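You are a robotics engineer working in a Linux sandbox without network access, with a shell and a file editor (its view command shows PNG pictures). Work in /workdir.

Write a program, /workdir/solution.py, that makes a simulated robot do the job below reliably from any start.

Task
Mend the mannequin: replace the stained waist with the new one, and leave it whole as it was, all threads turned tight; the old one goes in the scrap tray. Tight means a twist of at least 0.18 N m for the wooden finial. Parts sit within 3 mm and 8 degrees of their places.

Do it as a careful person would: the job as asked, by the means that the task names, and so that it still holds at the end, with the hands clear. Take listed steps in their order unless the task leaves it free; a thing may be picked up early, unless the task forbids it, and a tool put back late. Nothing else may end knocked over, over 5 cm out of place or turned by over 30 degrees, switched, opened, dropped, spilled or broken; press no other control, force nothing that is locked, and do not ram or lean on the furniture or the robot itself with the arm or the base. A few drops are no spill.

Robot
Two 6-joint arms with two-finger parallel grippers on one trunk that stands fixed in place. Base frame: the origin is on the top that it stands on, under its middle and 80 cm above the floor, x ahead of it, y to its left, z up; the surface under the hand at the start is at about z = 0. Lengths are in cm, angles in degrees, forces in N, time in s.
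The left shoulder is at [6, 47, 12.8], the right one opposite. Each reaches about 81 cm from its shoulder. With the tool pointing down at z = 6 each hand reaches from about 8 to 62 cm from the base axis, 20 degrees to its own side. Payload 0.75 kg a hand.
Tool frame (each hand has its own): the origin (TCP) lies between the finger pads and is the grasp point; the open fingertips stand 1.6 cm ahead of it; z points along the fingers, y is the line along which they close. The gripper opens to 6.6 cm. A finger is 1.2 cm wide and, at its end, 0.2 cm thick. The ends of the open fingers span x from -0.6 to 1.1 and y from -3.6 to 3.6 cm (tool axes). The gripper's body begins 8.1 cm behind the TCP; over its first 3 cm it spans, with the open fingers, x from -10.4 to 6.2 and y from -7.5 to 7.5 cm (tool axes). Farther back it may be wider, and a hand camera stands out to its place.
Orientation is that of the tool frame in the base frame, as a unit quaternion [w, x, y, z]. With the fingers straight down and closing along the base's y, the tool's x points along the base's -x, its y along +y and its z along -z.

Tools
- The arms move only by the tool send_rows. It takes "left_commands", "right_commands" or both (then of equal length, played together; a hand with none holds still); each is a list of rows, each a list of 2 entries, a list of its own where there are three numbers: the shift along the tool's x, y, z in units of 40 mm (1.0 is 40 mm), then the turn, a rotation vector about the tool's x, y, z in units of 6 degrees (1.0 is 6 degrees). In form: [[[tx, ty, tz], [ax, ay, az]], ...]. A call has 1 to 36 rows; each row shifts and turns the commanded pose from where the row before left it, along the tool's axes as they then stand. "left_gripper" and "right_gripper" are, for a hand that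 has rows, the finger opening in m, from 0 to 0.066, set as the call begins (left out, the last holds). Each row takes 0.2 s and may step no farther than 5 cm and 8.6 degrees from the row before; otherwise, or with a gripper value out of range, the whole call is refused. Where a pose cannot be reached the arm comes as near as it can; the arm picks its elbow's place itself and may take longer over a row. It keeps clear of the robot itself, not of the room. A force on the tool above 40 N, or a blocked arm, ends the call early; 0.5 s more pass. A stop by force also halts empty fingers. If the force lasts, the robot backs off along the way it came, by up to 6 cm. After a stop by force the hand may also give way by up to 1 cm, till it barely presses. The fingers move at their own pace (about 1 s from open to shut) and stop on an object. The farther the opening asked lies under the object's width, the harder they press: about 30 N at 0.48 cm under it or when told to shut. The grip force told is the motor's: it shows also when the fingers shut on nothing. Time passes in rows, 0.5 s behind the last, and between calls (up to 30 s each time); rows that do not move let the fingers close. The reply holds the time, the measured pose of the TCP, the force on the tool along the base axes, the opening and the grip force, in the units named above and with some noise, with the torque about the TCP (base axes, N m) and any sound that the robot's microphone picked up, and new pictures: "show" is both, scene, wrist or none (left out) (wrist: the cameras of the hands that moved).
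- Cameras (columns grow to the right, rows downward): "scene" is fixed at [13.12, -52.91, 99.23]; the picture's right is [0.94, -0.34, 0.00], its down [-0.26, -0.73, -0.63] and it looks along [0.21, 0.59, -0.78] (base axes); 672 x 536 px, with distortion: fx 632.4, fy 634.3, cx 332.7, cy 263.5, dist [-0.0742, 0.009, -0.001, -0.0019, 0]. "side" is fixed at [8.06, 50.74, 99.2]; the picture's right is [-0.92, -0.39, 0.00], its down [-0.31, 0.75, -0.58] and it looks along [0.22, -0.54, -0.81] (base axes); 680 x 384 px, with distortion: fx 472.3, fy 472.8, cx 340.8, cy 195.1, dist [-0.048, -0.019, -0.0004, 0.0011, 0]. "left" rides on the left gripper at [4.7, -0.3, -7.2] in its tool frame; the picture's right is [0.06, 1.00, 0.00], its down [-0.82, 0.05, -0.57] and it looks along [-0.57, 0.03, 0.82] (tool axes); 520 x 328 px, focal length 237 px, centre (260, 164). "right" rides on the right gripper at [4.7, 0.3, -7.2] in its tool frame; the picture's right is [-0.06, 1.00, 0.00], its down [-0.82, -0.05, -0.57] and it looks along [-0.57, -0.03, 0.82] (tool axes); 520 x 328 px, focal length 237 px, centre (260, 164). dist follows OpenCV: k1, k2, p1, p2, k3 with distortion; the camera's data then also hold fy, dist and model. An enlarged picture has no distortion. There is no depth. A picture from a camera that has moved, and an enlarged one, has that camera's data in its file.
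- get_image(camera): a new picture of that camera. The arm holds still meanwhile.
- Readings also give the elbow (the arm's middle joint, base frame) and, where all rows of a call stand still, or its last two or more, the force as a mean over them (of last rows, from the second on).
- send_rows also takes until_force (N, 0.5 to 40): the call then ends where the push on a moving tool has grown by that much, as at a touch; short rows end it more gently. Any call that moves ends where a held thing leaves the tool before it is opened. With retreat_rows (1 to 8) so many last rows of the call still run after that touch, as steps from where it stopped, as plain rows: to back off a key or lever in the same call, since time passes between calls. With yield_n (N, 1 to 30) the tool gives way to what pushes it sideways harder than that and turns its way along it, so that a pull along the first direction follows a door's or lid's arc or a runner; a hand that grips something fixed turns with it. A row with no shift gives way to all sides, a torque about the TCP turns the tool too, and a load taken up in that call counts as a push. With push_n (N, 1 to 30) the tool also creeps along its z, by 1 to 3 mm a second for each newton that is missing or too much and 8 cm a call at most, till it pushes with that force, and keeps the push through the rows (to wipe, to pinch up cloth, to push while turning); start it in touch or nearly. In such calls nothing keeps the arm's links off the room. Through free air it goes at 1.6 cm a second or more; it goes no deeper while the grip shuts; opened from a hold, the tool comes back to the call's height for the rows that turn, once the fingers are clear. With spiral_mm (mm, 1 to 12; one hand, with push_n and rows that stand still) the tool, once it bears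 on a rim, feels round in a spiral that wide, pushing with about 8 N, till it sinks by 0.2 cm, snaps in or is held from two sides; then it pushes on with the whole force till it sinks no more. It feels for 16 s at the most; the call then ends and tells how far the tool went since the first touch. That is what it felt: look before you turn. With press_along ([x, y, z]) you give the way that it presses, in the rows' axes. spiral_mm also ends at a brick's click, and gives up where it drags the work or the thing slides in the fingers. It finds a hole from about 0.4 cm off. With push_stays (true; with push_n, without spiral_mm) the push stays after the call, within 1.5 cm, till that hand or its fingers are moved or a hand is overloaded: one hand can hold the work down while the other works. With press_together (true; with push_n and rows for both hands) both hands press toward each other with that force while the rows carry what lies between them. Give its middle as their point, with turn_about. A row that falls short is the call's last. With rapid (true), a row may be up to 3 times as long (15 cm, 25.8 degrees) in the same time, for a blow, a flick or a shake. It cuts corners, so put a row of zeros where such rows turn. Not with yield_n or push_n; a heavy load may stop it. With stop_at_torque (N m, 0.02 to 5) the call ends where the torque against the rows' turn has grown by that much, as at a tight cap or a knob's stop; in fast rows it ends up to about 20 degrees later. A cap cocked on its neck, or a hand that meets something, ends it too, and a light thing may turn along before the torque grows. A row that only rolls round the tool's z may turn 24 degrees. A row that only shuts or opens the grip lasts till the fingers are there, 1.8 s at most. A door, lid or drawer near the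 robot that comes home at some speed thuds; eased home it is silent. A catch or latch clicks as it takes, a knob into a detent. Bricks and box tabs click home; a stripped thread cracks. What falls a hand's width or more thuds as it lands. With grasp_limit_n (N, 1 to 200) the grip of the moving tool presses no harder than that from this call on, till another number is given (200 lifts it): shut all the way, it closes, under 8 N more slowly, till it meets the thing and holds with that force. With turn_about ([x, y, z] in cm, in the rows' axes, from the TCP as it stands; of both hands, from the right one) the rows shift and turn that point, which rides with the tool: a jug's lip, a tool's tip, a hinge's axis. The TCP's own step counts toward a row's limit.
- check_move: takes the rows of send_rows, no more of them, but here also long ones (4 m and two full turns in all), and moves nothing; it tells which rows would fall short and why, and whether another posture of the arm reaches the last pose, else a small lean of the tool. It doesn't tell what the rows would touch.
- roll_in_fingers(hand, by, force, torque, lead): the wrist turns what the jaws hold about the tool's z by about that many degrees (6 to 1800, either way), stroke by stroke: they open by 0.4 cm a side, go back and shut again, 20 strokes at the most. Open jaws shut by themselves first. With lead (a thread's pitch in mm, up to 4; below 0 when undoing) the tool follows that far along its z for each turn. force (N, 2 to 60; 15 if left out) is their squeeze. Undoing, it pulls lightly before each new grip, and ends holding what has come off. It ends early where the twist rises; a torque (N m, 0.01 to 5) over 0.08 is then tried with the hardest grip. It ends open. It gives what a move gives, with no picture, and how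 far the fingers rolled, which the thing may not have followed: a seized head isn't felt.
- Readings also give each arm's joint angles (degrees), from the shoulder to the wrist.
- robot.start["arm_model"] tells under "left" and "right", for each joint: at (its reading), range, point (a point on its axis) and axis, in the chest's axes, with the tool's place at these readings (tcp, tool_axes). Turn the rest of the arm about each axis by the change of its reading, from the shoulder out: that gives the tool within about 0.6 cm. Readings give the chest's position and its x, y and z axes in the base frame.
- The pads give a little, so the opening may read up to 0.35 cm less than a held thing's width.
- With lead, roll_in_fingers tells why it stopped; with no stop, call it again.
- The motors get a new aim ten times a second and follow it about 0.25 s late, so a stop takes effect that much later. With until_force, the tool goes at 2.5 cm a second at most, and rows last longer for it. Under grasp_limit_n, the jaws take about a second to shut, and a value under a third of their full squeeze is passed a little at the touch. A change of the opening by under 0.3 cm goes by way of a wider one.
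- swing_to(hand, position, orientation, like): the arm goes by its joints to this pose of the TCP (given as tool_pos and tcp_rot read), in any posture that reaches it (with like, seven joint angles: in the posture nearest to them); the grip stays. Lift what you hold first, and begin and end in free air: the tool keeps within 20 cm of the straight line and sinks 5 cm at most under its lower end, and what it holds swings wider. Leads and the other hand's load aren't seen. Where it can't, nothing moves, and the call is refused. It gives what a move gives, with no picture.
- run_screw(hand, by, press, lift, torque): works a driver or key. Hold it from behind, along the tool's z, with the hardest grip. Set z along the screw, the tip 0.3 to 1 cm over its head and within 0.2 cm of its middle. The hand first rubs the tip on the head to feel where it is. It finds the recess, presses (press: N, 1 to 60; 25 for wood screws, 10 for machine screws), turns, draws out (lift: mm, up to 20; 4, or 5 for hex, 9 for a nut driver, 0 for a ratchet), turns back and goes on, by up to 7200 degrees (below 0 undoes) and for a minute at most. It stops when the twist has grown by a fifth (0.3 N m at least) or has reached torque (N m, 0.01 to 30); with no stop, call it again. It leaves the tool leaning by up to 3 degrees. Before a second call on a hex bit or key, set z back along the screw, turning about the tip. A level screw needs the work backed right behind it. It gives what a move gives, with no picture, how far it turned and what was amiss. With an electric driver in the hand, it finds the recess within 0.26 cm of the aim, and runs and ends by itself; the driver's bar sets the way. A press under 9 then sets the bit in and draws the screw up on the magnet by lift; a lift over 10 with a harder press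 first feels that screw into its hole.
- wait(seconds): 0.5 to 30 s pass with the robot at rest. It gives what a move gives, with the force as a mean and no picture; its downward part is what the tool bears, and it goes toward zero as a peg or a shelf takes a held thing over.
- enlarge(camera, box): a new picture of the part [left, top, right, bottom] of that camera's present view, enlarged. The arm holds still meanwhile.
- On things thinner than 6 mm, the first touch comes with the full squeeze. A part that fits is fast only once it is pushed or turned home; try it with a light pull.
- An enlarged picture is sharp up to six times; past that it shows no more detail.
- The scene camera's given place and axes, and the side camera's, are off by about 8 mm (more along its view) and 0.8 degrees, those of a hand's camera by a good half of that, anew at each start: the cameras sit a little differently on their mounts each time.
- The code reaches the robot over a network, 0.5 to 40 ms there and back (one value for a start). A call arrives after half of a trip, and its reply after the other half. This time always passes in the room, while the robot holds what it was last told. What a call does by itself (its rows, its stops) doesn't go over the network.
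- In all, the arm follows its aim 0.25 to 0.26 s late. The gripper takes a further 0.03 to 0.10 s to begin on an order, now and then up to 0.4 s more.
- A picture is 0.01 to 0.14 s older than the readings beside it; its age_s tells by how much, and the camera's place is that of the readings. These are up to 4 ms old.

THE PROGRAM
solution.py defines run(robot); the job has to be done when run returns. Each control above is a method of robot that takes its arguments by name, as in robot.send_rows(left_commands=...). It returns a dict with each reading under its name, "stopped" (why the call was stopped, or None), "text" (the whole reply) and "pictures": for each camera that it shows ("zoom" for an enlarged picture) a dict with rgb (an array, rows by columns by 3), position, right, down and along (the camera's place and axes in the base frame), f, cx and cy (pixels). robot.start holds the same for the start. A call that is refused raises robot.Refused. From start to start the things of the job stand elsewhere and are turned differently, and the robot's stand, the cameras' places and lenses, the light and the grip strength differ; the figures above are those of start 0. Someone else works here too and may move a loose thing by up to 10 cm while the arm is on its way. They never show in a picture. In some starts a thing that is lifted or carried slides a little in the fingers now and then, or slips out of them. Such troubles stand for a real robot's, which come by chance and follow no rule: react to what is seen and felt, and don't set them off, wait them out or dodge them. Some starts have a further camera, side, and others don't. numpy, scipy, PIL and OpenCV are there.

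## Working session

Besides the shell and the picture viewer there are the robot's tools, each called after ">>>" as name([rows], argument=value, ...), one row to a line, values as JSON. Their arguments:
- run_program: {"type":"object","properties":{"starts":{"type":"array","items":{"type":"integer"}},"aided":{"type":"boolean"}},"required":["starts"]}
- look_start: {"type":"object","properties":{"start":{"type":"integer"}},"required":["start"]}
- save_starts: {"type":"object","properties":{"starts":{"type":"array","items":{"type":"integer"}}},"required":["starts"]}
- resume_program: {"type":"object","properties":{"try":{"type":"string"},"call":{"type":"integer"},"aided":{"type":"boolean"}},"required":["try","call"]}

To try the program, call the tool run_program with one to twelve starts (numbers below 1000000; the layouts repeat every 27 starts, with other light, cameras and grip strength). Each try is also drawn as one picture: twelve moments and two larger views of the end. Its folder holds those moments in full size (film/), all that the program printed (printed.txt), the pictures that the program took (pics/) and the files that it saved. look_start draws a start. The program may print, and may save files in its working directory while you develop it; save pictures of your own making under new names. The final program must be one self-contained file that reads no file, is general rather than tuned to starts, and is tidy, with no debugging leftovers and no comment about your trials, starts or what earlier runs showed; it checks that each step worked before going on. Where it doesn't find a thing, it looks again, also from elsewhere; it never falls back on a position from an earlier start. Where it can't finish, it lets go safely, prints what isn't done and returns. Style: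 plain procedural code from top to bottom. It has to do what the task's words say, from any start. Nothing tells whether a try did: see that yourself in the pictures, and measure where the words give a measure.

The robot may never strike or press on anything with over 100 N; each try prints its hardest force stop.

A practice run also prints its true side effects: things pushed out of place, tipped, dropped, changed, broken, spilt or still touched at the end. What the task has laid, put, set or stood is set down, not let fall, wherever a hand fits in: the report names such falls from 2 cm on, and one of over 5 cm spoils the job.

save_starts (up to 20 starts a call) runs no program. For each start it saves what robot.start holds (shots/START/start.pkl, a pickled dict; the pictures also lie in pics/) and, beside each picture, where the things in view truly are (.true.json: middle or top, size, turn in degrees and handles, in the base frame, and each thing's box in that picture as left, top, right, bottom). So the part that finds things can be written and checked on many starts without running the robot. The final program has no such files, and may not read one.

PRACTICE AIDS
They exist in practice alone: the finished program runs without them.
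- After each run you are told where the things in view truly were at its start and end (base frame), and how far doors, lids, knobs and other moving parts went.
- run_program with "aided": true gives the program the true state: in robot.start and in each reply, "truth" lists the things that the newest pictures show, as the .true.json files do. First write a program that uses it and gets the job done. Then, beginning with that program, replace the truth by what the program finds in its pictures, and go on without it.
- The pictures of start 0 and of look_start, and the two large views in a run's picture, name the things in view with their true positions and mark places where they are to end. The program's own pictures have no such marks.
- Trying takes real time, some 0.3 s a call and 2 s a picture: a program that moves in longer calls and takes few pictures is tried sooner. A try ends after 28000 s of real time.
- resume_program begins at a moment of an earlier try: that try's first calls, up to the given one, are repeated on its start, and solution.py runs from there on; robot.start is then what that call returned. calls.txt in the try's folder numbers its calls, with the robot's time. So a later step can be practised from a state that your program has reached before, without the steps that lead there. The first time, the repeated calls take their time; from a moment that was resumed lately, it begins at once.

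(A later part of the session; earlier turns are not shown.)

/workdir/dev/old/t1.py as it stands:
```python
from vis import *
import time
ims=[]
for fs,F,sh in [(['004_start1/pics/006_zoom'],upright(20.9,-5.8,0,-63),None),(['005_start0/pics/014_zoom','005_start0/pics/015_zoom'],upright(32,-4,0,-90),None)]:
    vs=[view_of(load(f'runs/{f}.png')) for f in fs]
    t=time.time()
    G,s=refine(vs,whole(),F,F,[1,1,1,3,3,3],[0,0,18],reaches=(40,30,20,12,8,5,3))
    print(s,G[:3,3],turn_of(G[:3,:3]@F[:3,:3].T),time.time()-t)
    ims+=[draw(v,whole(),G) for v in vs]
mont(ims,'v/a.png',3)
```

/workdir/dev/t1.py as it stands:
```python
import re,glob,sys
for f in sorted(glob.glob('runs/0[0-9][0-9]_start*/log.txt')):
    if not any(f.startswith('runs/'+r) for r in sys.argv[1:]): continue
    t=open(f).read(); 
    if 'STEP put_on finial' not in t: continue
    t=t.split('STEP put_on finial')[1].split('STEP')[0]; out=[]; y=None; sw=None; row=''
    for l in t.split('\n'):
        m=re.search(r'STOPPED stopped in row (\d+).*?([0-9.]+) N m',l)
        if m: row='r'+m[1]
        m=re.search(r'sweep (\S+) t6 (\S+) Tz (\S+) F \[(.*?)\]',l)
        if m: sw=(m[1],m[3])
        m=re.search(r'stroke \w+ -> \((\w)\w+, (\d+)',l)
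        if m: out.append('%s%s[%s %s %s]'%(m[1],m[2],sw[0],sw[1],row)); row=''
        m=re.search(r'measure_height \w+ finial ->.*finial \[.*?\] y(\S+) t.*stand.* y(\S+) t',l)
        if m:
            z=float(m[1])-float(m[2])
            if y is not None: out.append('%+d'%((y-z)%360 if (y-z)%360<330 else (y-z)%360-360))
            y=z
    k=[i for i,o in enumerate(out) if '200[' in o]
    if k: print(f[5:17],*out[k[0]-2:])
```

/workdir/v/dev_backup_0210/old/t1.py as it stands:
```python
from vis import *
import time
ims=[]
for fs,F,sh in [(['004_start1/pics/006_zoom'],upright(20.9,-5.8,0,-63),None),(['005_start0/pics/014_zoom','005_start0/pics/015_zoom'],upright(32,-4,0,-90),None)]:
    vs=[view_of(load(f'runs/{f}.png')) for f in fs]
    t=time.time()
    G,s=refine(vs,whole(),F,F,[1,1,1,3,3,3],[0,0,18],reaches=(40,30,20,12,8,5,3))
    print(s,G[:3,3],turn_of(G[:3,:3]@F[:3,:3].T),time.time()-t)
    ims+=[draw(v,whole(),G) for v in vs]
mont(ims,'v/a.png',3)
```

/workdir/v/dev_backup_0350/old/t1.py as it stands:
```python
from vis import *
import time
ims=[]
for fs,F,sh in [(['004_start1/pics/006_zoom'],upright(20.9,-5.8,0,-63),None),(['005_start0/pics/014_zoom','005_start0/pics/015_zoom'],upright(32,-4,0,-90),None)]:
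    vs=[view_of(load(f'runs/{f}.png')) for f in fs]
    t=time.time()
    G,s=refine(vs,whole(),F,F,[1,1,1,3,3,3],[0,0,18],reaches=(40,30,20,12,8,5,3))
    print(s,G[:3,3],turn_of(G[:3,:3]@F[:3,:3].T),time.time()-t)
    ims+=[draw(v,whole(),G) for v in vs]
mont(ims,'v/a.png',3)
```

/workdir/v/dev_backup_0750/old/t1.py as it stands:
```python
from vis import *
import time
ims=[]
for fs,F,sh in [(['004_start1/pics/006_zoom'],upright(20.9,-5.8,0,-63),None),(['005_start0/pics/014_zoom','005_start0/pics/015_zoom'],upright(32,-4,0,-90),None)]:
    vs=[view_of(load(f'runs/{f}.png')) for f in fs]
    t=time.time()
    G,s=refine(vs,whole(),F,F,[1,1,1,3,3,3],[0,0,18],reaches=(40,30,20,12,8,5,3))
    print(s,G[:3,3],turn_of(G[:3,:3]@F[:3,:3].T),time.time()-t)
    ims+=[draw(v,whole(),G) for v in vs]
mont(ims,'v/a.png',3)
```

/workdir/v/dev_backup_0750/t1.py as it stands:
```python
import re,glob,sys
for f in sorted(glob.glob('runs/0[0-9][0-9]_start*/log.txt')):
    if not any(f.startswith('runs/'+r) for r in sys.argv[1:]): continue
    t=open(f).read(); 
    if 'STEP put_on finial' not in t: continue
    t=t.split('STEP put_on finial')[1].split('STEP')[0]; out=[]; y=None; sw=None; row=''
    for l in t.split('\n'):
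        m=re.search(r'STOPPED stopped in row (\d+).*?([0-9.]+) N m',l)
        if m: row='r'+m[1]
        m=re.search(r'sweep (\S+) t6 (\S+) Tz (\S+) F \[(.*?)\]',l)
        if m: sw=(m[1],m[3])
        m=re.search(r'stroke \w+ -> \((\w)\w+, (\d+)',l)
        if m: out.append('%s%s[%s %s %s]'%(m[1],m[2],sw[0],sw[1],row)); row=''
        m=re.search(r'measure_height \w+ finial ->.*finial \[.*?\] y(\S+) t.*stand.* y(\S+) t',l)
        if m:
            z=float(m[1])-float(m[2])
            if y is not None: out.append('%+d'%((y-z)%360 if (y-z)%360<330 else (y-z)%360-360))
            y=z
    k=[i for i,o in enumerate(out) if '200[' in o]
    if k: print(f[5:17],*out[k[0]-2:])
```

>>> run_program(starts=[171,172,173,174,175,176,177,178,179,180,194,195], aided=true)

```text
start 171: the program ran to its end; ended at 1431 s after 773 calls; force stops 0; side effects: none; picture: runs/033_start171/film.png
truly, at the start (base frame, cm): mannequin stand middle [22.2, -4.6, 13.0], turned -95.0 degrees; hip section middle [22.2, -4.6, 7.8], turned -95.0 degrees; waist middle [37.1, -12.0, 2.0], turned -84.0 degrees; bust section middle [22.0, -4.6, 17.3], turned -95.0 degrees; shoulder section middle [22.2, -4.6, 21.2], turned -95.0 degrees; neck section middle [22.2, -4.6, 23.7], turned -95.0 degrees; wooden finial middle [22.2, -4.6, 26.5], turned -95.0 degrees; stained waist middle [22.2, -4.6, 12.8], turned -95.0 degrees; scrap tray top [34.9, 17.4, 0.4], turned -90.0 degrees; yellow tailor chalk middle [37.6, -56.2, 0.4], turned -70.0 degrees; green tape measure middle [25.6, -61.0, 0.2], its own corners [[21.7, -54.7, 0.0], [27.1, -51.8, 0.0], [25.3, -52.3, 0.0], [19.9, -55.3, 0.0]], 97% lying open; curved ruler middle [47.7, 42.6, 0.1], turned -97.0 degrees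; pattern weight middle [38.0, -68.0, 2.0], turned -90.0 degrees; spare part board middle [35.5, -24.8, 0.7], turned -83.0 degrees; scrap tray middle [34.9, 17.4, 1.5], turned -90.0 degrees; pattern weight middle [40.0, -76.5, 2.0], turned -90.0 degrees
truly, at the end (base frame, cm): mannequin stand middle [22.1, -4.6, 13.0], turned -96.0 degrees; hip section middle [22.1, -4.5, 7.8], turned -96.0 degrees; waist middle [22.2, -4.5, 12.8], turned -95.0 degrees; bust section middle [21.9, -4.5, 17.3], turned -96.0 degrees; shoulder section middle [22.2, -4.6, 21.2], turned -95.0 degrees; neck section middle [22.2, -4.6, 23.7], turned -96.0 degrees; wooden finial middle [22.1, -4.6, 26.5], turned -161.0 degrees; stained waist middle [35.0, 17.7, 2.4], turned 1.0 degrees; scrap tray top [34.9, 17.4, 0.4], turned -90.0 degrees; yellow tailor chalk middle [37.6, -56.2, 0.4], turned -70.0 degrees; pattern weight middle [38.0, -68.0, 2.0], turned -90.0 degrees; curved ruler middle [47.7, 42.6, 0.1], turned -97.0 degrees; pattern weight middle [51.0, -75.0, 2.0], turned -90.0 degrees; pattern weight middle [40.0, -76.5, 2.0], turned -90.0 degrees; green tape measure middle [25.6, -61.0, 0.2], its own corners [[21.7, -54.7, 0.0], [27.1, -51.8, 0.0], [25.3, -52.3, 0.0], [19.9, -55.3, 0.0]], 97% lying open; spare part board middle [35.5, -24.8, 0.7], turned -83.0 degrees
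The mannequin is mended.
1 | setbacks: | the neck is not where it was

start 172: the program ran to its end; ended at 1715 s after 925 calls; force stops 0; side effects: none; picture: runs/033_start172/film.png
truly, at the start (base frame, cm): mannequin stand middle [31.4, 5.6, 13.0], turned -87.0 degrees; hip section middle [31.4, 5.6, 7.8], turned -87.0 degrees; waist middle [34.8, -17.3, 2.9], turned 79.0 degrees; bust section middle [31.2, 5.5, 17.3], turned -87.0 degrees; shoulder section middle [31.4, 5.6, 21.2], turned -87.0 degrees; neck section middle [31.4, 5.6, 23.7], turned -87.0 degrees; wooden finial middle [31.4, 5.6, 26.5], turned -87.0 degrees; stained waist middle [31.4, 5.6, 12.8], turned -87.0 degrees; scrap tray top [36.0, 28.0, 0.4], turned -90.0 degrees; green tape measure middle [25.6, -51.0, 0.2], its own corners [[21.7, -44.7, 0.0], [27.1, -41.8, 0.0], [25.3, -42.3, 0.0], [19.9, -45.3, 0.0]], 97% lying open; yellow tailor chalk middle [37.6, -46.2, 0.4], turned -70.0 degrees; pattern weight middle [38.0, -58.0, 2.0], turned -90.0 degrees; curved ruler middle [47.7, 52.6, 0.1], turned -97.0 degrees; scrap tray middle [36.0, 28.0, 1.5], turned -90.0 degrees; pattern weight middle [40.0, -66.5, 2.0], turned -90.0 degrees; pattern weight middle [51.0, -65.0, 2.0], turned -90.0 degrees
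truly, at the end (base frame, cm): mannequin stand middle [31.4, 5.5, 13.0], turned -87.0 degrees; hip section middle [31.5, 5.6, 7.8], turned -87.0 degrees; waist middle [31.5, 5.6, 12.8], turned -88.0 degrees; bust section middle [31.2, 5.5, 17.3], turned -88.0 degrees; shoulder section middle [31.5, 5.5, 21.2], turned -88.0 degrees; neck section middle [31.4, 5.5, 23.7], turned -88.0 degrees; wooden finial middle [31.4, 5.5, 26.5], turned 80.0 degrees; stained waist middle [36.3, 28.3, 2.4], turned 30.0 degrees; scrap tray top [36.0, 28.0, 0.4], turned -90.0 degrees; curved ruler middle [47.7, 52.6, 0.1], turned -97.0 degrees; pattern weight middle [51.0, -65.0, 2.0], turned -90.0 degrees; pattern weight middle [38.0, -58.0, 2.0], turned -90.0 degrees; yellow tailor chalk middle [37.6, -46.2, 0.4], turned -70.0 degrees; pattern weight middle [40.0, -66.5, 2.0], turned -90.0 degrees; green tape measure middle [25.6, -51.0, 0.2], its own corners [[21.7, -44.7, 0.0], [27.1, -41.8, 0.0], [25.3, -42.3, 0.0], [19.9, -45.3, 0.0]], 97% lying open; scrap tray middle [36.0, 28.0, 1.5], turned -90.0 degrees
The mannequin is mended.
4 | setbacks: | a part slipped out of the fingers | the new waist is not where it was

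start 173: the program ran to its end; ended at 1431 s after 786 calls; force stops 0; side effects: none; picture: runs/033_start173/film.png
truly, at the start (base frame, cm): mannequin stand middle [22.0, 4.3, 13.0], turned -63.0 degrees; hip section middle [22.0, 4.3, 7.8], turned -63.0 degrees; waist middle [41.0, 3.6, 2.0], turned -61.0 degrees; bust section middle [21.8, 4.2, 17.3], turned -63.0 degrees; shoulder section middle [22.0, 4.3, 21.2], turned -63.0 degrees; neck section middle [22.0, 4.3, 23.7], turned -63.0 degrees; wooden finial middle [22.0, 4.3, 26.5], turned -63.0 degrees; stained waist middle [22.0, 4.3, 12.8], turned -63.0 degrees; scrap tray top [36.0, 23.0, 0.4], turned -90.0 degrees; yellow tailor chalk middle [37.6, -51.2, 0.4], turned -70.0 degrees; green tape measure middle [25.6, -56.0, 0.2], its own corners [[21.7, -49.7, 0.0], [27.1, -46.8, 0.0], [25.3, -47.3, 0.0], [19.9, -50.3, 0.0]], 97% lying open; curved ruler middle [47.7, 47.6, 0.1], turned -97.0 degrees; pattern weight middle [38.0, -63.0, 2.0], turned -90.0 degrees; scrap tray middle [36.0, 23.0, 1.5], turned -90.0 degrees; pattern weight middle [40.0, -71.5, 2.0], turned -90.0 degrees; spare part board middle [35.2, -19.6, 0.7], turned -88.0 degrees
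truly, at the end (base frame, cm): mannequin stand middle [21.9, 4.3, 13.0], turned -64.0 degrees; hip section middle [22.0, 4.3, 7.8], turned -64.0 degrees; waist middle [22.0, 4.4, 12.8], turned -64.0 degrees; bust section middle [21.7, 4.2, 17.3], turned -66.0 degrees; shoulder section middle [22.0, 4.3, 21.2], turned -65.0 degrees; neck section middle [22.0, 4.4, 23.7], turned -64.0 degrees; wooden finial middle [21.9, 4.3, 26.5], turned 113.0 degrees; stained waist middle [36.6, 23.0, 2.4], turned -149.0 degrees; scrap tray top [36.0, 23.0, 0.4], turned -90.0 degrees; pattern weight middle [38.0, -63.0, 2.0], turned -90.0 degrees; curved ruler middle [47.7, 47.6, 0.1], turned -97.0 degrees; yellow tailor chalk middle [37.6, -51.2, 0.4], turned -70.0 degrees; pattern weight middle [51.0, -70.0, 2.0], turned -90.0 degrees; pattern weight middle [40.0, -71.5, 2.0], turned -90.0 degrees; green tape measure middle [25.6, -56.0, 0.2], its own corners [[21.7, -49.7, 0.0], [27.1, -46.8, 0.0], [25.3, -47.3, 0.0], [19.9, -50.3, 0.0]], 97% lying open; scrap tray middle [36.0, 23.0, 1.5], turned -90.0 degrees
The mannequin is mended.
0 | setbacks:

start 174: the program ran to its end; ended at 1443 s after 768 calls; force stops 0; side effects: none; picture: runs/033_start174/film.png
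truly, at the start (base frame, cm): mannequin stand middle [29.7, 0.3, 13.0], turned -90.0 degrees; hip section middle [29.7, 0.3, 7.8], turned -90.0 degrees; waist middle [21.9, -20.7, 2.0], turned -78.0 degrees; bust section middle [29.4, 0.3, 17.3], turned -90.0 degrees; shoulder section middle [29.7, 0.3, 21.2], turned -90.0 degrees; neck section middle [29.7, 0.3, 23.7], turned -90.0 degrees; wooden finial middle [29.7, 0.3, 26.5], turned -90.0 degrees; stained waist middle [29.7, 0.3, 12.8], turned -90.0 degrees; scrap tray top [36.0, 23.0, 0.4], turned -90.0 degrees; yellow tailor chalk middle [37.6, -51.2, 0.4], turned -70.0 degrees; green tape measure middle [25.6, -56.0, 0.2], its own corners [[21.7, -49.7, 0.0], [27.1, -46.8, 0.0], [25.3, -47.3, 0.0], [19.9, -50.3, 0.0]], 97% lying open; curved ruler middle [47.7, 47.6, 0.1], turned -97.0 degrees; pattern weight middle [38.0, -63.0, 2.0], turned -90.0 degrees; scrap tray middle [36.0, 23.0, 1.5], turned -90.0 degrees; pattern weight middle [40.0, -71.5, 2.0], turned -90.0 degrees; spare part board middle [37.2, -18.8, 0.7], turned -88.0 degrees
truly, at the end (base frame, cm): mannequin stand middle [29.7, 0.4, 13.0], turned -90.0 degrees; hip section middle [29.6, 0.4, 7.8], turned -90.0 degrees; waist middle [29.7, 0.4, 12.8], turned -91.0 degrees; bust section middle [29.4, 0.4, 17.3], turned -92.0 degrees; shoulder section middle [29.7, 0.4, 21.2], turned -92.0 degrees; neck section middle [29.7, 0.4, 23.7], turned -92.0 degrees; wooden finial middle [29.7, 0.4, 26.5], turned 3.0 degrees; stained waist middle [36.2, 22.7, 2.4], turned -1.0 degrees; scrap tray top [35.9, 23.1, 0.4], turned -90.0 degrees; curved ruler middle [47.7, 47.6, 0.1], turned -97.0 degrees; pattern weight middle [38.0, -63.0, 2.0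], turned -90.0 degrees; yellow tailor chalk middle [37.6, -51.2, 0.4], turned -70.0 degrees; pattern weight middle [51.0, -70.0, 2.0], turned -90.0 degrees; pattern weight middle [40.0, -71.5, 2.0], turned -90.0 degrees; green tape measure middle [25.6, -56.0, 0.2], its own corners [[21.7, -49.7, 0.0], [27.1, -46.8, 0.0], [25.3, -47.3, 0.0], [19.9, -50.3, 0.0]], 97% lying open; scrap tray middle [35.9, 23.1, 1.5], turned -90.0 degrees
The mannequin is mended.
1 | setbacks: | the new waist is not where it was

start 175: the program ran to its end; ended at 1409 s after 752 calls; force stops 0; side effects: none; picture: runs/033_start175/film.png
truly, at the start (base frame, cm): mannequin stand middle [21.8, 9.5, 13.0], turned -92.0 degrees; hip section middle [21.8, 9.5, 7.8], turned -92.0 degrees; waist middle [45.3, -11.1, 2.0], turned 136.0 degrees; bust section middle [21.6, 9.5, 17.3], turned -92.0 degrees; shoulder section middle [21.8, 9.5, 21.2], turned -92.0 degrees; neck section middle [21.8, 9.5, 23.7], turned -92.0 degrees; wooden finial middle [21.8, 9.5, 26.5], turned -92.0 degrees; stained waist middle [21.8, 9.5, 12.8], turned -92.0 degrees; scrap tray top [36.0, 28.0, 0.4], turned -90.0 degrees; green tape measure middle [25.6, -51.0, 0.2], its own corners [[21.7, -44.7, 0.0], [27.1, -41.8, 0.0], [25.3, -42.3, 0.0], [19.9, -45.3, 0.0]], 97% lying open; yellow tailor chalk middle [37.6, -46.2, 0.4], turned -70.0 degrees; pattern weight middle [38.0, -58.0, 2.0], turned -90.0 degrees; pattern weight middle [40.0, -66.5, 2.0], turned -90.0 degrees; scrap tray middle [36.0, 28.0, 1.5], turned -90.0 degrees; pattern weight middle [51.0, -65.0, 2.0], turned -90.0 degrees
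truly, at the end (base frame, cm): mannequin stand middle [21.8, 9.5, 13.0], turned -92.0 degrees; hip section middle [21.8, 9.6, 7.8], turned -92.0 degrees; waist middle [21.9, 9.6, 12.8], turned -92.0 degrees; bust section middle [21.6, 9.5, 17.3], turned -92.0 degrees; shoulder section middle [21.8, 9.5, 21.2], turned -92.0 degrees; neck section middle [21.8, 9.6, 23.7], turned -92.0 degrees; wooden finial middle [21.8, 9.5, 26.5], turned 86.0 degrees; stained waist middle [36.4, 28.5, 2.4], turned 30.0 degrees; scrap tray top [36.1, 28.0, 0.4], turned -90.0 degrees; curved ruler middle [47.7, 52.6, 0.1], turned -97.0 degrees; pattern weight middle [51.0, -65.0, 2.0], turned -90.0 degrees; pattern weight middle [38.0, -58.0, 2.0], turned -90.0 degrees; pattern weight middle [40.0, -66.5, 2.0], turned -90.0 degrees; yellow tailor chalk middle [37.6, -46.2, 0.4], turned -70.0 degrees; green tape measure middle [25.6, -51.0, 0.2], its own corners [[21.7, -44.7, 0.0], [27.1, -41.8, 0.0], [25.3, -42.3, 0.0], [19.9, -45.3, 0.0]], 97% lying open; scrap tray middle [36.1, 28.0, 1.5], turned -90.0 degrees
The mannequin is mended.
0 | setbacks:

start 176: the program ran to its end; ended at 1535 s after 827 calls; force stops 0; side effects: none; picture: runs/033_start176/film.png
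truly, at the start (base frame, cm): mannequin stand middle [32.0, -4.0, 13.0], turned -90.0 degrees; hip section middle [32.0, -4.0, 7.8], turned -90.0 degrees; waist middle [31.3, -15.0, 2.0], turned 0.0 degrees; bust section middle [31.8, -4.0, 17.3], turned -90.0 degrees; shoulder section middle [32.0, -4.0, 21.2], turned -90.0 degrees; neck section middle [32.0, -4.0, 23.7], turned -90.0 degrees; wooden finial middle [32.0, -4.0, 26.5], turned -90.0 degrees; stained waist middle [32.0, -4.0, 12.8], turned -90.0 degrees; scrap tray top [35.3, 17.9, 0.4], turned -91.0 degrees; yellow tailor chalk middle [37.6, -56.2, 0.4], turned -70.0 degrees; curved ruler middle [47.7, 42.6, 0.1], turned -97.0 degrees; green tape measure middle [25.6, -61.0, 0.2], its own corners [[21.7, -54.7, 0.0], [27.1, -51.8, 0.0], [25.3, -52.3, 0.0], [19.9, -55.3, 0.0]], 97% lying open; pattern weight middle [38.0, -68.0, 2.0], turned -90.0 degrees; spare part board middle [36.2, -24.8, 0.7], turned -92.0 degrees; scrap tray middle [35.3, 17.9, 1.5], turned -91.0 degrees; pattern weight middle [40.0, -76.5, 2.0], turned -90.0 degrees
truly, at the end (base frame, cm): mannequin stand middle [31.6, -3.7, 13.0], turned -98.0 degrees; hip section middle [31.6, -3.7, 7.8], turned -98.0 degrees; waist middle [31.6, -3.8, 12.8], turned -98.0 degrees; bust section middle [31.4, -3.6, 17.3], turned -99.0 degrees; shoulder section middle [31.6, -3.7, 21.2], turned -99.0 degrees; neck section middle [31.5, -3.7, 23.7], turned -99.0 degrees; wooden finial middle [31.6, -3.7, 26.5], turned 13.0 degrees; stained waist middle [35.4, 18.0, 2.4], turned -1.0 degrees; scrap tray top [35.3, 17.9, 0.4], turned -91.0 degrees; yellow tailor chalk middle [37.6, -56.2, 0.4], turned -70.0 degrees; pattern weight middle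 [38.0, -68.0, 2.0], turned -90.0 degrees; curved ruler middle [47.7, 42.6, 0.1], turned -97.0 degrees; pattern weight middle [51.0, -75.0, 2.0], turned -90.0 degrees; pattern weight middle [40.0, -76.5, 2.0], turned -90.0 degrees; green tape measure middle [25.6, -61.0, 0.2], its own corners [[21.7, -54.7, 0.0], [27.1, -51.8, 0.0], [25.3, -52.3, 0.0], [19.9, -55.3, 0.0]], 97% lying open; spare part board middle [36.2, -24.8, 0.7], turned -92.0 degrees
The mannequin is mended.
1 | setbacks: | the mannequin is not where it was

start 177: the program ran to its end; ended at 1349 s after 743 calls; force stops 0; side effects: none; picture: runs/033_start177/film.png
truly, at the start (base frame, cm): mannequin stand middle [22.3, -2.5, 13.0], turned -94.0 degrees; hip section middle [22.3, -2.5, 7.8], turned -94.0 degrees; waist middle [37.1, -7.7, 2.0], turned -66.0 degrees; bust section middle [22.1, -2.5, 17.3], turned -94.0 degrees; shoulder section middle [22.3, -2.5, 21.2], turned -94.0 degrees; neck section middle [22.3, -2.5, 23.7], turned -94.0 degrees; wooden finial middle [22.3, -2.5, 26.5], turned -94.0 degrees; stained waist middle [22.3, -2.5, 12.8], turned -94.0 degrees; scrap tray top [36.0, 18.0, 0.4], turned -90.0 degrees; yellow tailor chalk middle [37.6, -56.2, 0.4], turned -70.0 degrees; green tape measure middle [25.6, -61.0, 0.2], its own corners [[21.7, -54.7, 0.0], [27.1, -51.8, 0.0], [25.3, -52.3, 0.0], [19.9, -55.3, 0.0]], 97% lying open; curved ruler middle [47.7, 42.6, 0.1], turned -97.0 degrees; pattern weight middle [38.0, -68.0, 2.0], turned -90.0 degrees; spare part board middle [36.5, -24.8, 0.7], turned -87.0 degrees; scrap tray middle [36.0, 18.0, 1.5], turned -90.0 degrees; pattern weight middle [40.0, -76.5, 2.0], turned -90.0 degrees
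truly, at the end (base frame, cm): mannequin stand middle [22.3, -2.5, 13.0], turned -94.0 degrees; hip section middle [22.3, -2.4, 7.8], turned -94.0 degrees; waist middle [22.4, -2.4, 12.8], turned -94.0 degrees; bust section middle [22.1, -2.5, 17.3], turned -94.0 degrees; shoulder section middle [22.3, -2.4, 21.2], turned -94.0 degrees; neck section middle [22.4, -2.5, 23.7], turned -95.0 degrees; wooden finial middle [22.3, -2.5, 26.5], turned -168.0 degrees; stained waist middle [36.4, 18.4, 2.4], turned 0.0 degrees; scrap tray top [36.0, 18.0, 0.4], turned -90.0 degrees; yellow tailor chalk middle [37.6, -56.2, 0.4], turned -70.0 degrees; pattern weight middle [38.0, -68.0, 2.0], turned -90.0 degrees; curved ruler middle [47.7, 42.6, 0.1], turned -97.0 degrees; pattern weight middle [51.0, -75.0, 2.0], turned -90.0 degrees; pattern weight middle [40.0, -76.5, 2.0], turned -90.0 degrees; green tape measure middle [25.6, -61.0, 0.2], its own corners [[21.7, -54.7, 0.0], [27.1, -51.8, 0.0], [25.3, -52.3, 0.0], [19.9, -55.3, 0.0]], 97% lying open; spare part board middle [36.5, -24.8, 0.7], turned -87.0 degrees
The mannequin is mended.
0 | setbacks:

start 178: the program ran to its end; ended at 1345 s after 725 calls; force stops 0; side effects: none; picture: runs/033_start178/film.png
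truly, at the start (base frame, cm): mannequin stand middle [29.3, -4.2, 13.0], turned -93.0 degrees; hip section middle [29.3, -4.2, 7.8], turned -93.0 degrees; waist middle [21.9, -19.3, 2.0], turned -68.0 degrees; bust section middle [29.0, -4.2, 17.3], turned -93.0 degrees; shoulder section middle [29.3, -4.2, 21.2], turned -93.0 degrees; neck section middle [29.3, -4.2, 23.7], turned -93.0 degrees; wooden finial middle [29.3, -4.2, 26.5], turned -93.0 degrees; stained waist middle [29.3, -4.2, 12.8], turned -93.0 degrees; scrap tray top [36.0, 18.0, 0.4], turned -90.0 degrees; yellow tailor chalk middle [37.6, -56.2, 0.4], turned -70.0 degrees; curved ruler middle [47.7, 42.6, 0.1], turned -97.0 degrees; green tape measure middle [25.6, -61.0, 0.2], its own corners [[21.7, -54.7, 0.0], [27.1, -51.8, 0.0], [25.3, -52.3, 0.0], [19.9, -55.3, 0.0]], 97% lying open; pattern weight middle [38.0, -68.0, 2.0], turned -90.0 degrees; spare part board middle [36.4, -24.8, 0.7], turned -91.0 degrees; scrap tray middle [36.0, 18.0, 1.5], turned -90.0 degrees; pattern weight middle [40.0, -76.5, 2.0], turned -90.0 degrees
truly, at the end (base frame, cm): mannequin stand middle [29.4, -4.3, 13.0], turned -94.0 degrees; hip section middle [29.4, -4.3, 7.8], turned -93.0 degrees; waist middle [29.3, -4.3, 12.8], turned -93.0 degrees; bust section middle [29.1, -4.3, 17.3], turned -93.0 degrees; shoulder section middle [29.3, -4.2, 21.2], turned -94.0 degrees; neck section middle [29.4, -4.3, 23.7], turned -94.0 degrees; wooden finial middle [29.4, -4.3, 26.5], turned 50.0 degrees; stained waist middle [36.2, 18.5, 2.4], turned 1.0 degrees; scrap tray top [36.0, 18.0, 0.4], turned -90.0 degrees; yellow tailor chalk middle [37.6, -56.2, 0.4], turned -70.0 degrees; pattern weight middle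 [38.0, -68.0, 2.0], turned -90.0 degrees; curved ruler middle [47.7, 42.6, 0.1], turned -97.0 degrees; pattern weight middle [51.0, -75.0, 2.0], turned -90.0 degrees; pattern weight middle [40.0, -76.5, 2.0], turned -90.0 degrees; green tape measure middle [25.6, -61.0, 0.2], its own corners [[21.7, -54.7, 0.0], [27.1, -51.8, 0.0], [25.3, -52.3, 0.0], [19.9, -55.3, 0.0]], 97% lying open; spare part board middle [36.4, -24.8, 0.7], turned -91.0 degrees
The mannequin is mended.
0 | setbacks:

start 179: the program ran to its end; ended at 1362 s after 745 calls; force stops 0; side effects: none; picture: runs/033_start179/film.png
truly, at the start (base frame, cm): mannequin stand middle [32.0, -4.0, 13.0], turned -90.0 degrees; hip section middle [32.0, -4.0, 7.8], turned -90.0 degrees; waist middle [38.9, -22.5, 2.9], turned -67.0 degrees; bust section middle [31.8, -4.0, 17.3], turned -90.0 degrees; shoulder section middle [32.0, -4.0, 21.2], turned -90.0 degrees; neck section middle [32.0, -4.0, 23.7], turned -90.0 degrees; wooden finial middle [32.0, -4.0, 26.5], turned -90.0 degrees; stained waist middle [32.0, -4.0, 12.8], turned -90.0 degrees; scrap tray top [36.9, 17.9, 0.4], turned -89.0 degrees; yellow tailor chalk middle [37.6, -56.2, 0.4], turned -70.0 degrees; green tape measure middle [25.6, -61.0, 0.2], its own corners [[21.7, -54.7, 0.0], [27.1, -51.8, 0.0], [25.3, -52.3, 0.0], [19.9, -55.3, 0.0]], 97% lying open; curved ruler middle [47.7, 42.6, 0.1], turned -97.0 degrees; pattern weight middle [38.0, -68.0, 2.0], turned -90.0 degrees; spare part board middle [37.1, -24.4, 0.7], turned -89.0 degrees; scrap tray middle [36.9, 17.9, 1.5], turned -89.0 degrees; pattern weight middle [40.0, -76.5, 2.0], turned -90.0 degrees
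truly, at the end (base frame, cm): mannequin stand middle [32.0, -4.0, 13.0], turned -90.0 degrees; hip section middle [32.0, -3.9, 7.8], turned -90.0 degrees; waist middle [32.1, -3.9, 12.8], turned -90.0 degrees; bust section middle [31.8, -4.0, 17.3], turned -90.0 degrees; shoulder section middle [32.1, -4.0, 21.2], turned -91.0 degrees; neck section middle [32.1, -4.0, 23.7], turned -91.0 degrees; wooden finial middle [32.0, -4.0, 26.5], turned 72.0 degrees; stained waist middle [37.1, 18.0, 2.4], turned 1.0 degrees; scrap tray top [37.0, 17.8, 0.4], turned -89.0 degrees; yellow tailor chalk middle [37.6, -56.2, 0.4], turned -70.0 degrees; pattern weight middle [38.0, -68.0, 2.0], turned -90.0 degrees; curved ruler middle [47.7, 42.6, 0.1], turned -97.0 degrees; pattern weight middle [51.0, -75.0, 2.0], turned -90.0 degrees; pattern weight middle [40.0, -76.5, 2.0], turned -90.0 degrees; green tape measure middle [25.6, -61.0, 0.2], its own corners [[21.7, -54.7, 0.0], [27.1, -51.8, 0.0], [25.3, -52.3, 0.0], [19.9, -55.3, 0.0]], 97% lying open; spare part board middle [37.1, -24.4, 0.7], turned -89.0 degrees
The mannequin is mended.
0 | setbacks:

start 180: the program ran to its end; ended at 1471 s after 795 calls; force stops 0; side effects: none; picture: runs/033_start180/film.png
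truly, at the start (base frame, cm): mannequin stand middle [21.2, 5.1, 13.0], turned -82.0 degrees; hip section middle [21.2, 5.1, 7.8], turned -82.0 degrees; waist middle [45.5, -7.0, 2.0], turned 38.0 degrees; bust section middle [20.9, 5.1, 17.3], turned -82.0 degrees; shoulder section middle [21.2, 5.1, 21.2], turned -82.0 degrees; neck section middle [21.2, 5.1, 23.7], turned -82.0 degrees; wooden finial middle [21.2, 5.1, 26.5], turned -82.0 degrees; stained waist middle [21.2, 5.1, 12.8], turned -82.0 degrees; scrap tray top [36.0, 23.0, 0.4], turned -90.0 degrees; yellow tailor chalk middle [37.6, -51.2, 0.4], turned -70.0 degrees; green tape measure middle [25.6, -56.0, 0.2], its own corners [[21.7, -49.7, 0.0], [27.1, -46.8, 0.0], [25.3, -47.3, 0.0], [19.9, -50.3, 0.0]], 97% lying open; curved ruler middle [47.7, 47.6, 0.1], turned -97.0 degrees; pattern weight middle [38.0, -63.0, 2.0], turned -90.0 degrees; scrap tray middle [36.0, 23.0, 1.5], turned -90.0 degrees; pattern weight middle [40.0, -71.5, 2.0], turned -90.0 degrees; spare part board middle [35.1, -21.0, 0.7], turned -88.0 degrees
truly, at the end (base frame, cm): mannequin stand middle [20.5, 5.2, 13.0], turned -88.0 degrees; hip section middle [20.5, 5.2, 7.8], turned -88.0 degrees; waist middle [20.5, 5.3, 12.8], turned -88.0 degrees; bust section middle [20.3, 5.3, 17.3], turned -89.0 degrees; shoulder section middle [20.5, 5.2, 21.2], turned -88.0 degrees; neck section middle [20.5, 5.2, 23.7], turned -89.0 degrees; wooden finial middle [20.5, 5.2, 26.5], turned 81.0 degrees; stained waist middle [36.0, 23.1, 2.4], turned 90.0 degrees; scrap tray top [36.0, 23.0, 0.4], turned -90.0 degrees; curved ruler middle [47.7, 47.6, 0.1], turned -97.0 degrees; pattern weight middle [38.0, -63.0, 2.0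], turned -90.0 degrees; yellow tailor chalk middle [37.6, -51.2, 0.4], turned -70.0 degrees; pattern weight middle [51.0, -70.0, 2.0], turned -90.0 degrees; pattern weight middle [40.0, -71.5, 2.0], turned -90.0 degrees; green tape measure middle [25.6, -56.0, 0.2], its own corners [[21.7, -49.7, 0.0], [27.1, -46.8, 0.0], [25.3, -47.3, 0.0], [19.9, -50.3, 0.0]], 97% lying open; scrap tray middle [36.0, 23.0, 1.5], turned -90.0 degrees
The mannequin is mended.
0 | setbacks:

start 194: the program ran to its end; ended at 1486 s after 820 calls; force stops 0; side effects: none; picture: runs/033_start194/film.png
truly, at the start (base frame, cm): mannequin stand middle [32.0, 1.0, 13.0], turned -90.0 degrees; hip section middle [32.0, 1.0, 7.8], turned -90.0 degrees; waist middle [48.8, -14.9, 2.0], turned 21.0 degrees; bust section middle [31.8, 1.0, 17.3], turned -90.0 degrees; shoulder section middle [32.0, 1.0, 21.2], turned -90.0 degrees; neck section middle [32.0, 1.0, 23.7], turned -90.0 degrees; wooden finial middle [32.0, 1.0, 26.5], turned -90.0 degrees; stained waist middle [32.0, 1.0, 12.8], turned -90.0 degrees; scrap tray top [36.0, 23.0, 0.4], turned -90.0 degrees; yellow tailor chalk middle [37.6, -51.2, 0.4], turned -70.0 degrees; green tape measure middle [25.6, -56.0, 0.2], its own corners [[21.7, -49.7, 0.0], [27.1, -46.8, 0.0], [25.3, -47.3, 0.0], [19.9, -50.3, 0.0]], 97% lying open; curved ruler middle [47.7, 47.6, 0.1], turned -97.0 degrees; pattern weight middle [38.0, -63.0, 2.0], turned -90.0 degrees; scrap tray middle [36.0, 23.0, 1.5], turned -90.0 degrees; pattern weight middle [40.0, -71.5, 2.0], turned -90.0 degrees; spare part board middle [36.0, -20.0, 0.7], turned -90.0 degrees
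truly, at the end (base frame, cm): mannequin stand middle [32.0, 1.0, 13.0], turned -90.0 degrees; hip section middle [32.0, 1.0, 7.8], turned -90.0 degrees; waist middle [32.0, 1.0, 12.8], turned -90.0 degrees; bust section middle [31.7, 1.0, 17.3], turned -86.0 degrees; shoulder section middle [32.0, 1.0, 21.2], turned -90.0 degrees; neck section middle [32.0, 1.0, 23.7], turned -90.0 degrees; wooden finial middle [32.0, 1.0, 26.5], turned 64.0 degrees; stained waist middle [36.3, 23.0, 2.4], turned 0.0 degrees; scrap tray top [36.1, 22.9, 0.4], turned -90.0 degrees; curved ruler middle [47.7, 47.6, 0.1], turned -97.0 degrees; pattern weight middle [38.0, -63.0, 2.0], turned -90.0 degrees; pattern weight middle [51.0, -70.0, 2.0], turned -90.0 degrees; yellow tailor chalk middle [37.6, -51.2, 0.4], turned -70.0 degrees; pattern weight middle [40.0, -71.5, 2.0], turned -90.0 degrees; green tape measure middle [25.6, -56.0, 0.2], its own corners [[21.7, -49.7, 0.0], [27.1, -46.8, 0.0], [25.3, -47.3, 0.0], [19.9, -50.3, 0.0]], 97% lying open; scrap tray middle [36.1, 22.9, 1.5], turned -90.0 degrees
The mannequin is mended.
1 | setbacks: | the finial is not where it was

start 195: the program ran to its end; ended at 1338 s after 712 calls; force stops 0; side effects: none; picture: runs/033_start195/film.png
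truly, at the start (base frame, cm): mannequin stand middle [32.0, -4.0, 13.0], turned -90.0 degrees; hip section middle [32.0, -4.0, 7.8], turned -90.0 degrees; waist middle [21.6, -17.3, 2.0], turned 165.0 degrees; bust section middle [31.8, -4.0, 17.3], turned -90.0 degrees; shoulder section middle [32.0, -4.0, 21.2], turned -90.0 degrees; neck section middle [32.0, -4.0, 23.7], turned -90.0 degrees; wooden finial middle [32.0, -4.0, 26.5], turned -90.0 degrees; stained waist middle [32.0, -4.0, 12.8], turned -90.0 degrees; scrap tray top [36.0, 18.0, 0.4], turned -90.0 degrees; yellow tailor chalk middle [37.6, -56.2, 0.4], turned -70.0 degrees; green tape measure middle [25.6, -61.0, 0.2], its own corners [[21.7, -54.7, 0.0], [27.1, -51.8, 0.0], [25.3, -52.3, 0.0], [19.9, -55.3, 0.0]], 97% lying open; curved ruler middle [47.7, 42.6, 0.1], turned -97.0 degrees; pattern weight middle [38.0, -68.0, 2.0], turned -90.0 degrees; spare part board middle [36.0, -25.0, 0.7], turned -90.0 degrees; scrap tray middle [36.0, 18.0, 1.5], turned -90.0 degrees; pattern weight middle [40.0, -76.5, 2.0], turned -90.0 degrees
truly, at the end (base frame, cm): mannequin stand middle [32.0, -4.0, 13.0], turned -90.0 degrees; hip section middle [32.0, -4.0, 7.8], turned -90.0 degrees; waist middle [32.0, -4.0, 12.8], turned -90.0 degrees; bust section middle [31.8, -4.0, 17.3], turned -90.0 degrees; shoulder section middle [32.0, -3.9, 21.2], turned -90.0 degrees; neck section middle [32.0, -4.0, 23.7], turned -91.0 degrees; wooden finial middle [32.0, -4.0, 26.5], turned 32.0 degrees; stained waist middle [36.1, 18.1, 2.4], turned 1.0 degrees; scrap tray top [36.1, 17.9, 0.4], turned -90.0 degrees; yellow tailor chalk middle [37.6, -56.2, 0.4], turned -70.0 degrees; pattern weight middle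 [38.0, -68.0, 2.0], turned -90.0 degrees; curved ruler middle [47.7, 42.6, 0.1], turned -97.0 degrees; pattern weight middle [51.0, -75.0, 2.0], turned -90.0 degrees; pattern weight middle [40.0, -76.5, 2.0], turned -90.0 degrees; green tape measure middle [25.6, -61.0, 0.2], its own corners [[21.7, -54.7, 0.0], [27.1, -51.8, 0.0], [25.3, -52.3, 0.0], [19.9, -55.3, 0.0]], 97% lying open; spare part board middle [36.0, -25.0, 0.7], turned -90.0 degrees
The mannequin is mended.
0 | setbacks:
```

```bash
cd /workdir; python3 dev/t1.py 033 2>&1 | cut -c1-260; grep "^PROBE " runs/033_*/log.txt | cut -c1-240; grep -h "CRASH" runs/033_*/log.txt | head
```

```text
033_start171 T10[-21 -0.15 ] +109 T200[-32 -0.23 ] +24 T200[-2 -0.17 ] +0 T200[-33 -0.29 ] +1
033_start172 T10[-6 -0.16 ] +118 T200[-25 -0.17 ] +23 T200[-17 -0.06 ] +3 T200[-17 -0.36 ] +1
033_start173 T10[-3 -0.11 ] +107 F200[-40 0.31 ] +15 T200[-4 -0.34 ] +1 F200[-39 0.16 ] +11 T200[-17 -0.26 ] +0 T200[-16 -0.28 ] +0 T200[-15 -0.12 ] +0
033_start174 T10[-29 -0.03 ] +151 F200[-40 0.18 ] +27 T200[-7 -0.23 ] +4 T200[-12 -0.21 ] +4 T200[-12 -0.16 ] +0
033_start175 T10[-6 -0.14 ] +0 F200[-41 0.39 ] +20 T200[-4 -0.29 ] +0 F200[-39 0.15 ] +8 T200[-12 -0.33 ] +0 T200[-13 -0.26 ] +0 T200[-13 -0.26 ] +0
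033_start176 T10[-36 -0.05 ] +31 F200[-39 0.17 ] +40 F200[-39 0.27 ] +39 T200[-1 -0.2 ] +2 T200[-3 -0.24 ] +1 T200[-12 -0.13 ] +2 T10[-41 -0.02 ] +17 T200[-3 -0.21 ] +0 F200[-39 0.51 ] +0 T200[-2 -0.06 ] +0 T200[-3 -0.06 ] +0 T200[-2 -0.02 ] +0
033_start177 T10[-20 -0.05 ] +111 F200[-38 0.36 ] +31 T200[-2 -0.34 ] +0 T200[-1 -0.33 ] +0 T200[-1 -0.36 ] +1
033_start178 T10[-18 -0.04 ] +111 T200[-15 -0.13 ] +13 T200[-19 -0.26 ] +3 T200[-38 -0.03 ] +12
033_start179 T10[-31 -0.22 ] +1 T200[-3 -0.2 ] +2 T200[-1 -0.22 ] +3 T200[-2 -0.15 ] +3
033_start180 T10[-24 -0.19 ] +101 F200[-40 0.46 ] +30 T200[-5 -0.25 ] +0 F200[-40 0.26 ] +6 T200[-11 -0.21 ] +0 T200[-12 -0.2 ] +0 T200[-11 -0.33 ] +1
033_start194 T10[-34 -0.07 ] +5 T200[-7 -0.27 ] +8 T200[-15 -0.29 ] +8 F200[-39 0.24 ] +26 T200[-6 -0.19 ] +0 T200[-7 -0.33 ] +0 T200[-7 -0.3 ] +0
033_start195 T10[-129 -0.1 ] +121 T200[-34 -0.1 ] +24 F200[-40 0.37 ] +5 T200[-2 -0.23 ] +0 T200[-16 -0.1 ] +6 T200[-8 -0.19 ] +0
runs/033_start171/log.txt:PROBE 0.23/0/1 0.35/0/3 0.37/1/6 0.25/1/8 0.25/1/11 0.24/1/12 0.27/1/13 0.23/1/16 0.13/1/18 0.02/1/20 0.15/2/21 0.14/2/24 0.06/2/26 0.09/2/27 0.23/2/30 0.44/2/32
runs/033_start172/log.txt:PROBE 0.19/0/2 0.14/1/4 0.08/1/5 0.06/1/7 0.12/1/10 0.14/1/12 0.19/1/14 0.39/1/16 0.36/3/18 0.42/4/20 0.37/6/22 0.48/8/24
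runs/033_start173/log.txt:PROBE 0.19/0/1 0.03/0/4 0.18/0/5 0.15/0/8 0.16/0/9 0.24/0/11 0.41/0/13 0.37/1/15 0.47/1/17
runs/033_start174/log.txt:PROBE 0.12/0/1 0.13/0/3 0.11/0/5 0.11/1/7 0.31/2/9 0.32/4/11 0.39/5/13 0.38/7/14 0.32/8/17 0.40/10/18 0.34/12/21 0.39/13/23
runs/033_start175/log.txt:PROBE 0.05/0/1 0.12/0/3 0.22/0/5 0.24/0/7 0.34/0/9 0.38/1/11 0.38/1/14 0.41/1/15 0.32/1/17 0.32/2/19 0.34/2/21 0.41/2/23 0.30/2/25 0.29/2/27 0.27/3/30 0.17/3/31
runs/033_start176/log.txt:PROBE 0.28/0/1 0.30/1/3 0.26/1/5 0.24/1/8 0.07/1/10 0.15/1/12 -0.05/1/14 -0.04/1/15 0.08/1/17 0.06/1/20 0.15/1/22 0.17/1/24 0.20/1/25 0.44/1/28
runs/033_start177/log.txt:PROBE 0.33/0/1 0.41/0/3 0.23/1/6 0.31/1/7 0.35/2/10 0.29/2/12 0.42/2/13 0.36/2/16 0.31/2/18 0.27/3/19 0.15/3/21 0.14/3/23 0.24/3/25 0.14/3/28 0.07/3/29 0.17/3/31
runs/033_start178/log.txt:PROBE 0.17/0/1 0.35/0/4 0.39/1/6 0.23/0/8 0.24/0/10 0.18/0/12 0.16/0/14 0.21/0/16 0.09/0/18 0.05/0/20 0.00/0/22 -0.01/0/24 0.07/0/26 0.23/1/28 0.35/1/30 0.38/1/32
runs/033_start179/log.txt:PROBE 0.36/0/2 0.36/1/4 0.31/3/5 0.35/4/7 0.33/5/9 0.32/5/11 0.29/6/13 0.35/6/16 0.27/6/17 0.18/6/19 0.16/7/21 0.20/7/24 0.13/7/25 0.04/7/28 0.04/7/30 0.10/7/32
runs/033_start180/log.txt:PROBE 0.01/0/2 0.10/0/4 0.26/0/6 0.26/0/8 0.31/0/10 0.46/0/12
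runs/033_start194/log.txt:PROBE 0.33/0/1 0.43/0/4
runs/033_start195/log.txt:PROBE 0.02/0/2 0.18/0/4 0.27/1/6 0.42/1/7 0.46/1/10
```

```bash
cd /workdir && for s in 176 180 172; do echo == $s; grep -n -E "MOVED|SETBACK|STEP|RESYNC|FINAL|>>" runs/033_start$s/log.txt | cut -c1-260; done
```

```text
== 176
1:[0 t0] STEP survey table
25:[30 t51] STEP take_off finial
153:[158 t381] STEP take_off neck
182:[193 t437] STEP take_off shoulder
211:[227 t490] STEP take_off bust
242:[263 t550] STEP scrap stained waist
281:[308 t619] STEP put_on new waist
362:[398 t750] STEP put_on bust
414:[453 t825] STEP put_on shoulder
461:[504 t896] STEP put_on neck
506:[550 t959] STEP put_on finial
682:[697 t1341] SETBACK the mannequin is not where it was ['put_on', 'screw_on', 'measure_height', 'look_at_stand']
757:[760 t1456] STEP scrap stained waist
761:[766 t1461] FINAL stand [31.6, -3.7, 13.0] y-98.0 t0 | hip [31.6, -3.7, 7.8] y-98.0 t0 | new waist [31.6, -3.8, 12.8] y-98.0 t0 | bust [31.4, -3.6, 17.3] y-99.0 t0 | shoulder [31.6, -3.7, 21.2] y-99.0 t0 | neck [31.5, -3.7, 23.7] y-99.0 t0 | finial [31.6, 
== 180
1:[0 t0] STEP survey table
27:[32 t61] STEP take_off finial
144:[158 t367] STEP take_off neck
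172:[191 t418] STEP take_off shoulder
200:[225 t473] STEP take_off bust
230:[261 t532] STEP scrap stained waist
296:[338 t648] STEP put_on new waist
377:[429 t782] STEP put_on bust
429:[484 t856] STEP put_on shoulder
478:[538 t932] STEP put_on neck
521:[586 t1001] STEP put_on finial
663:[725 t1379]    MOVED bust since 724 [21.0, 5.1, 17.3] -82.0 -> [20.3, 5.3, 17.3] -89.0 tilt 0
664:[725 t1379]    MOVED neck since 724 [21.3, 5.0, 23.7] -82.0 -> [20.5, 5.2, 23.7] -89.0 tilt 0
696:[746 t1407] STEP scrap stained waist
700:[752 t1412] FINAL stand [20.5, 5.2, 13.0] y-88.0 t0 | hip [20.5, 5.2, 7.8] y-88.0 t0 | new waist [20.5, 5.3, 12.8] y-88.0 t0 | bust [20.3, 5.3, 17.3] y-89.0 t0 | shoulder [20.5, 5.2, 21.2] y-88.0 t0 | neck [20.5, 5.2, 23.7] y-89.0 t0 | finial [20.5, 5.2, 2
701:[752 t1412] RESYNC left [1.31 1.71]
== 172
1:[0 t0] STEP survey table
25:[30 t50] STEP take_off finial
143:[157 t378] STEP take_off neck
171:[190 t431] STEP take_off shoulder
182:[203 t456] SETBACK a part slipped out of the fingers ['take_off', 'move', 'take_up', 'lift', 'glide', 'glide', 'follow', 'send']
223:[256 t546] STEP take_off bust
253:[291 t601] STEP scrap stained waist
290:[334 t670] STEP put_on new waist
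304:[349 t695] SETBACK a part slipped out of the fingers ['put_on', 'move', 'put_down', 'travel', 'follow', 'send']
351:[409 t799]    MOVED new waist since 408 [39.4, -28.7, 2.0] 121.0 -> [38.8, -35.9, 2.0] 121.0 tilt 0
353:[410 t799] SETBACK the new waist is not where it was ['put_on', 'move', 'approach', 'look_at']
438:[504 t941] STEP put_on bust
452:[519 t967] SETBACK a part slipped out of the fingers ['put_on', 'move', 'put_on_post', 'thread_on', 'sight_post', 'travel', 'follow', 'send']
523:[601 t1099] STEP put_on shoulder
580:[661 t1177] STEP put_on neck
633:[717 t1252] STEP put_on finial
783:[863 t1642] STEP scrap stained waist
787:[869 t1648] FINAL stand [31.4, 5.5, 13.0] y-87.0 t0 | hip [31.5, 5.6, 7.8] y-87.0 t0 | new waist [31.5, 5.6, 12.8] y-88.0 t0 | bust [31.2, 5.5, 17.3] y-88.0 t0 | shoulder [31.5, 5.5, 21.2] y-88.0 t0 | neck [31.4, 5.5, 23.7] y-88.0 t0 | finial [31.4, 5.5, 2
788:[869 t1648] RESYNC left [1.27 1.32]
```

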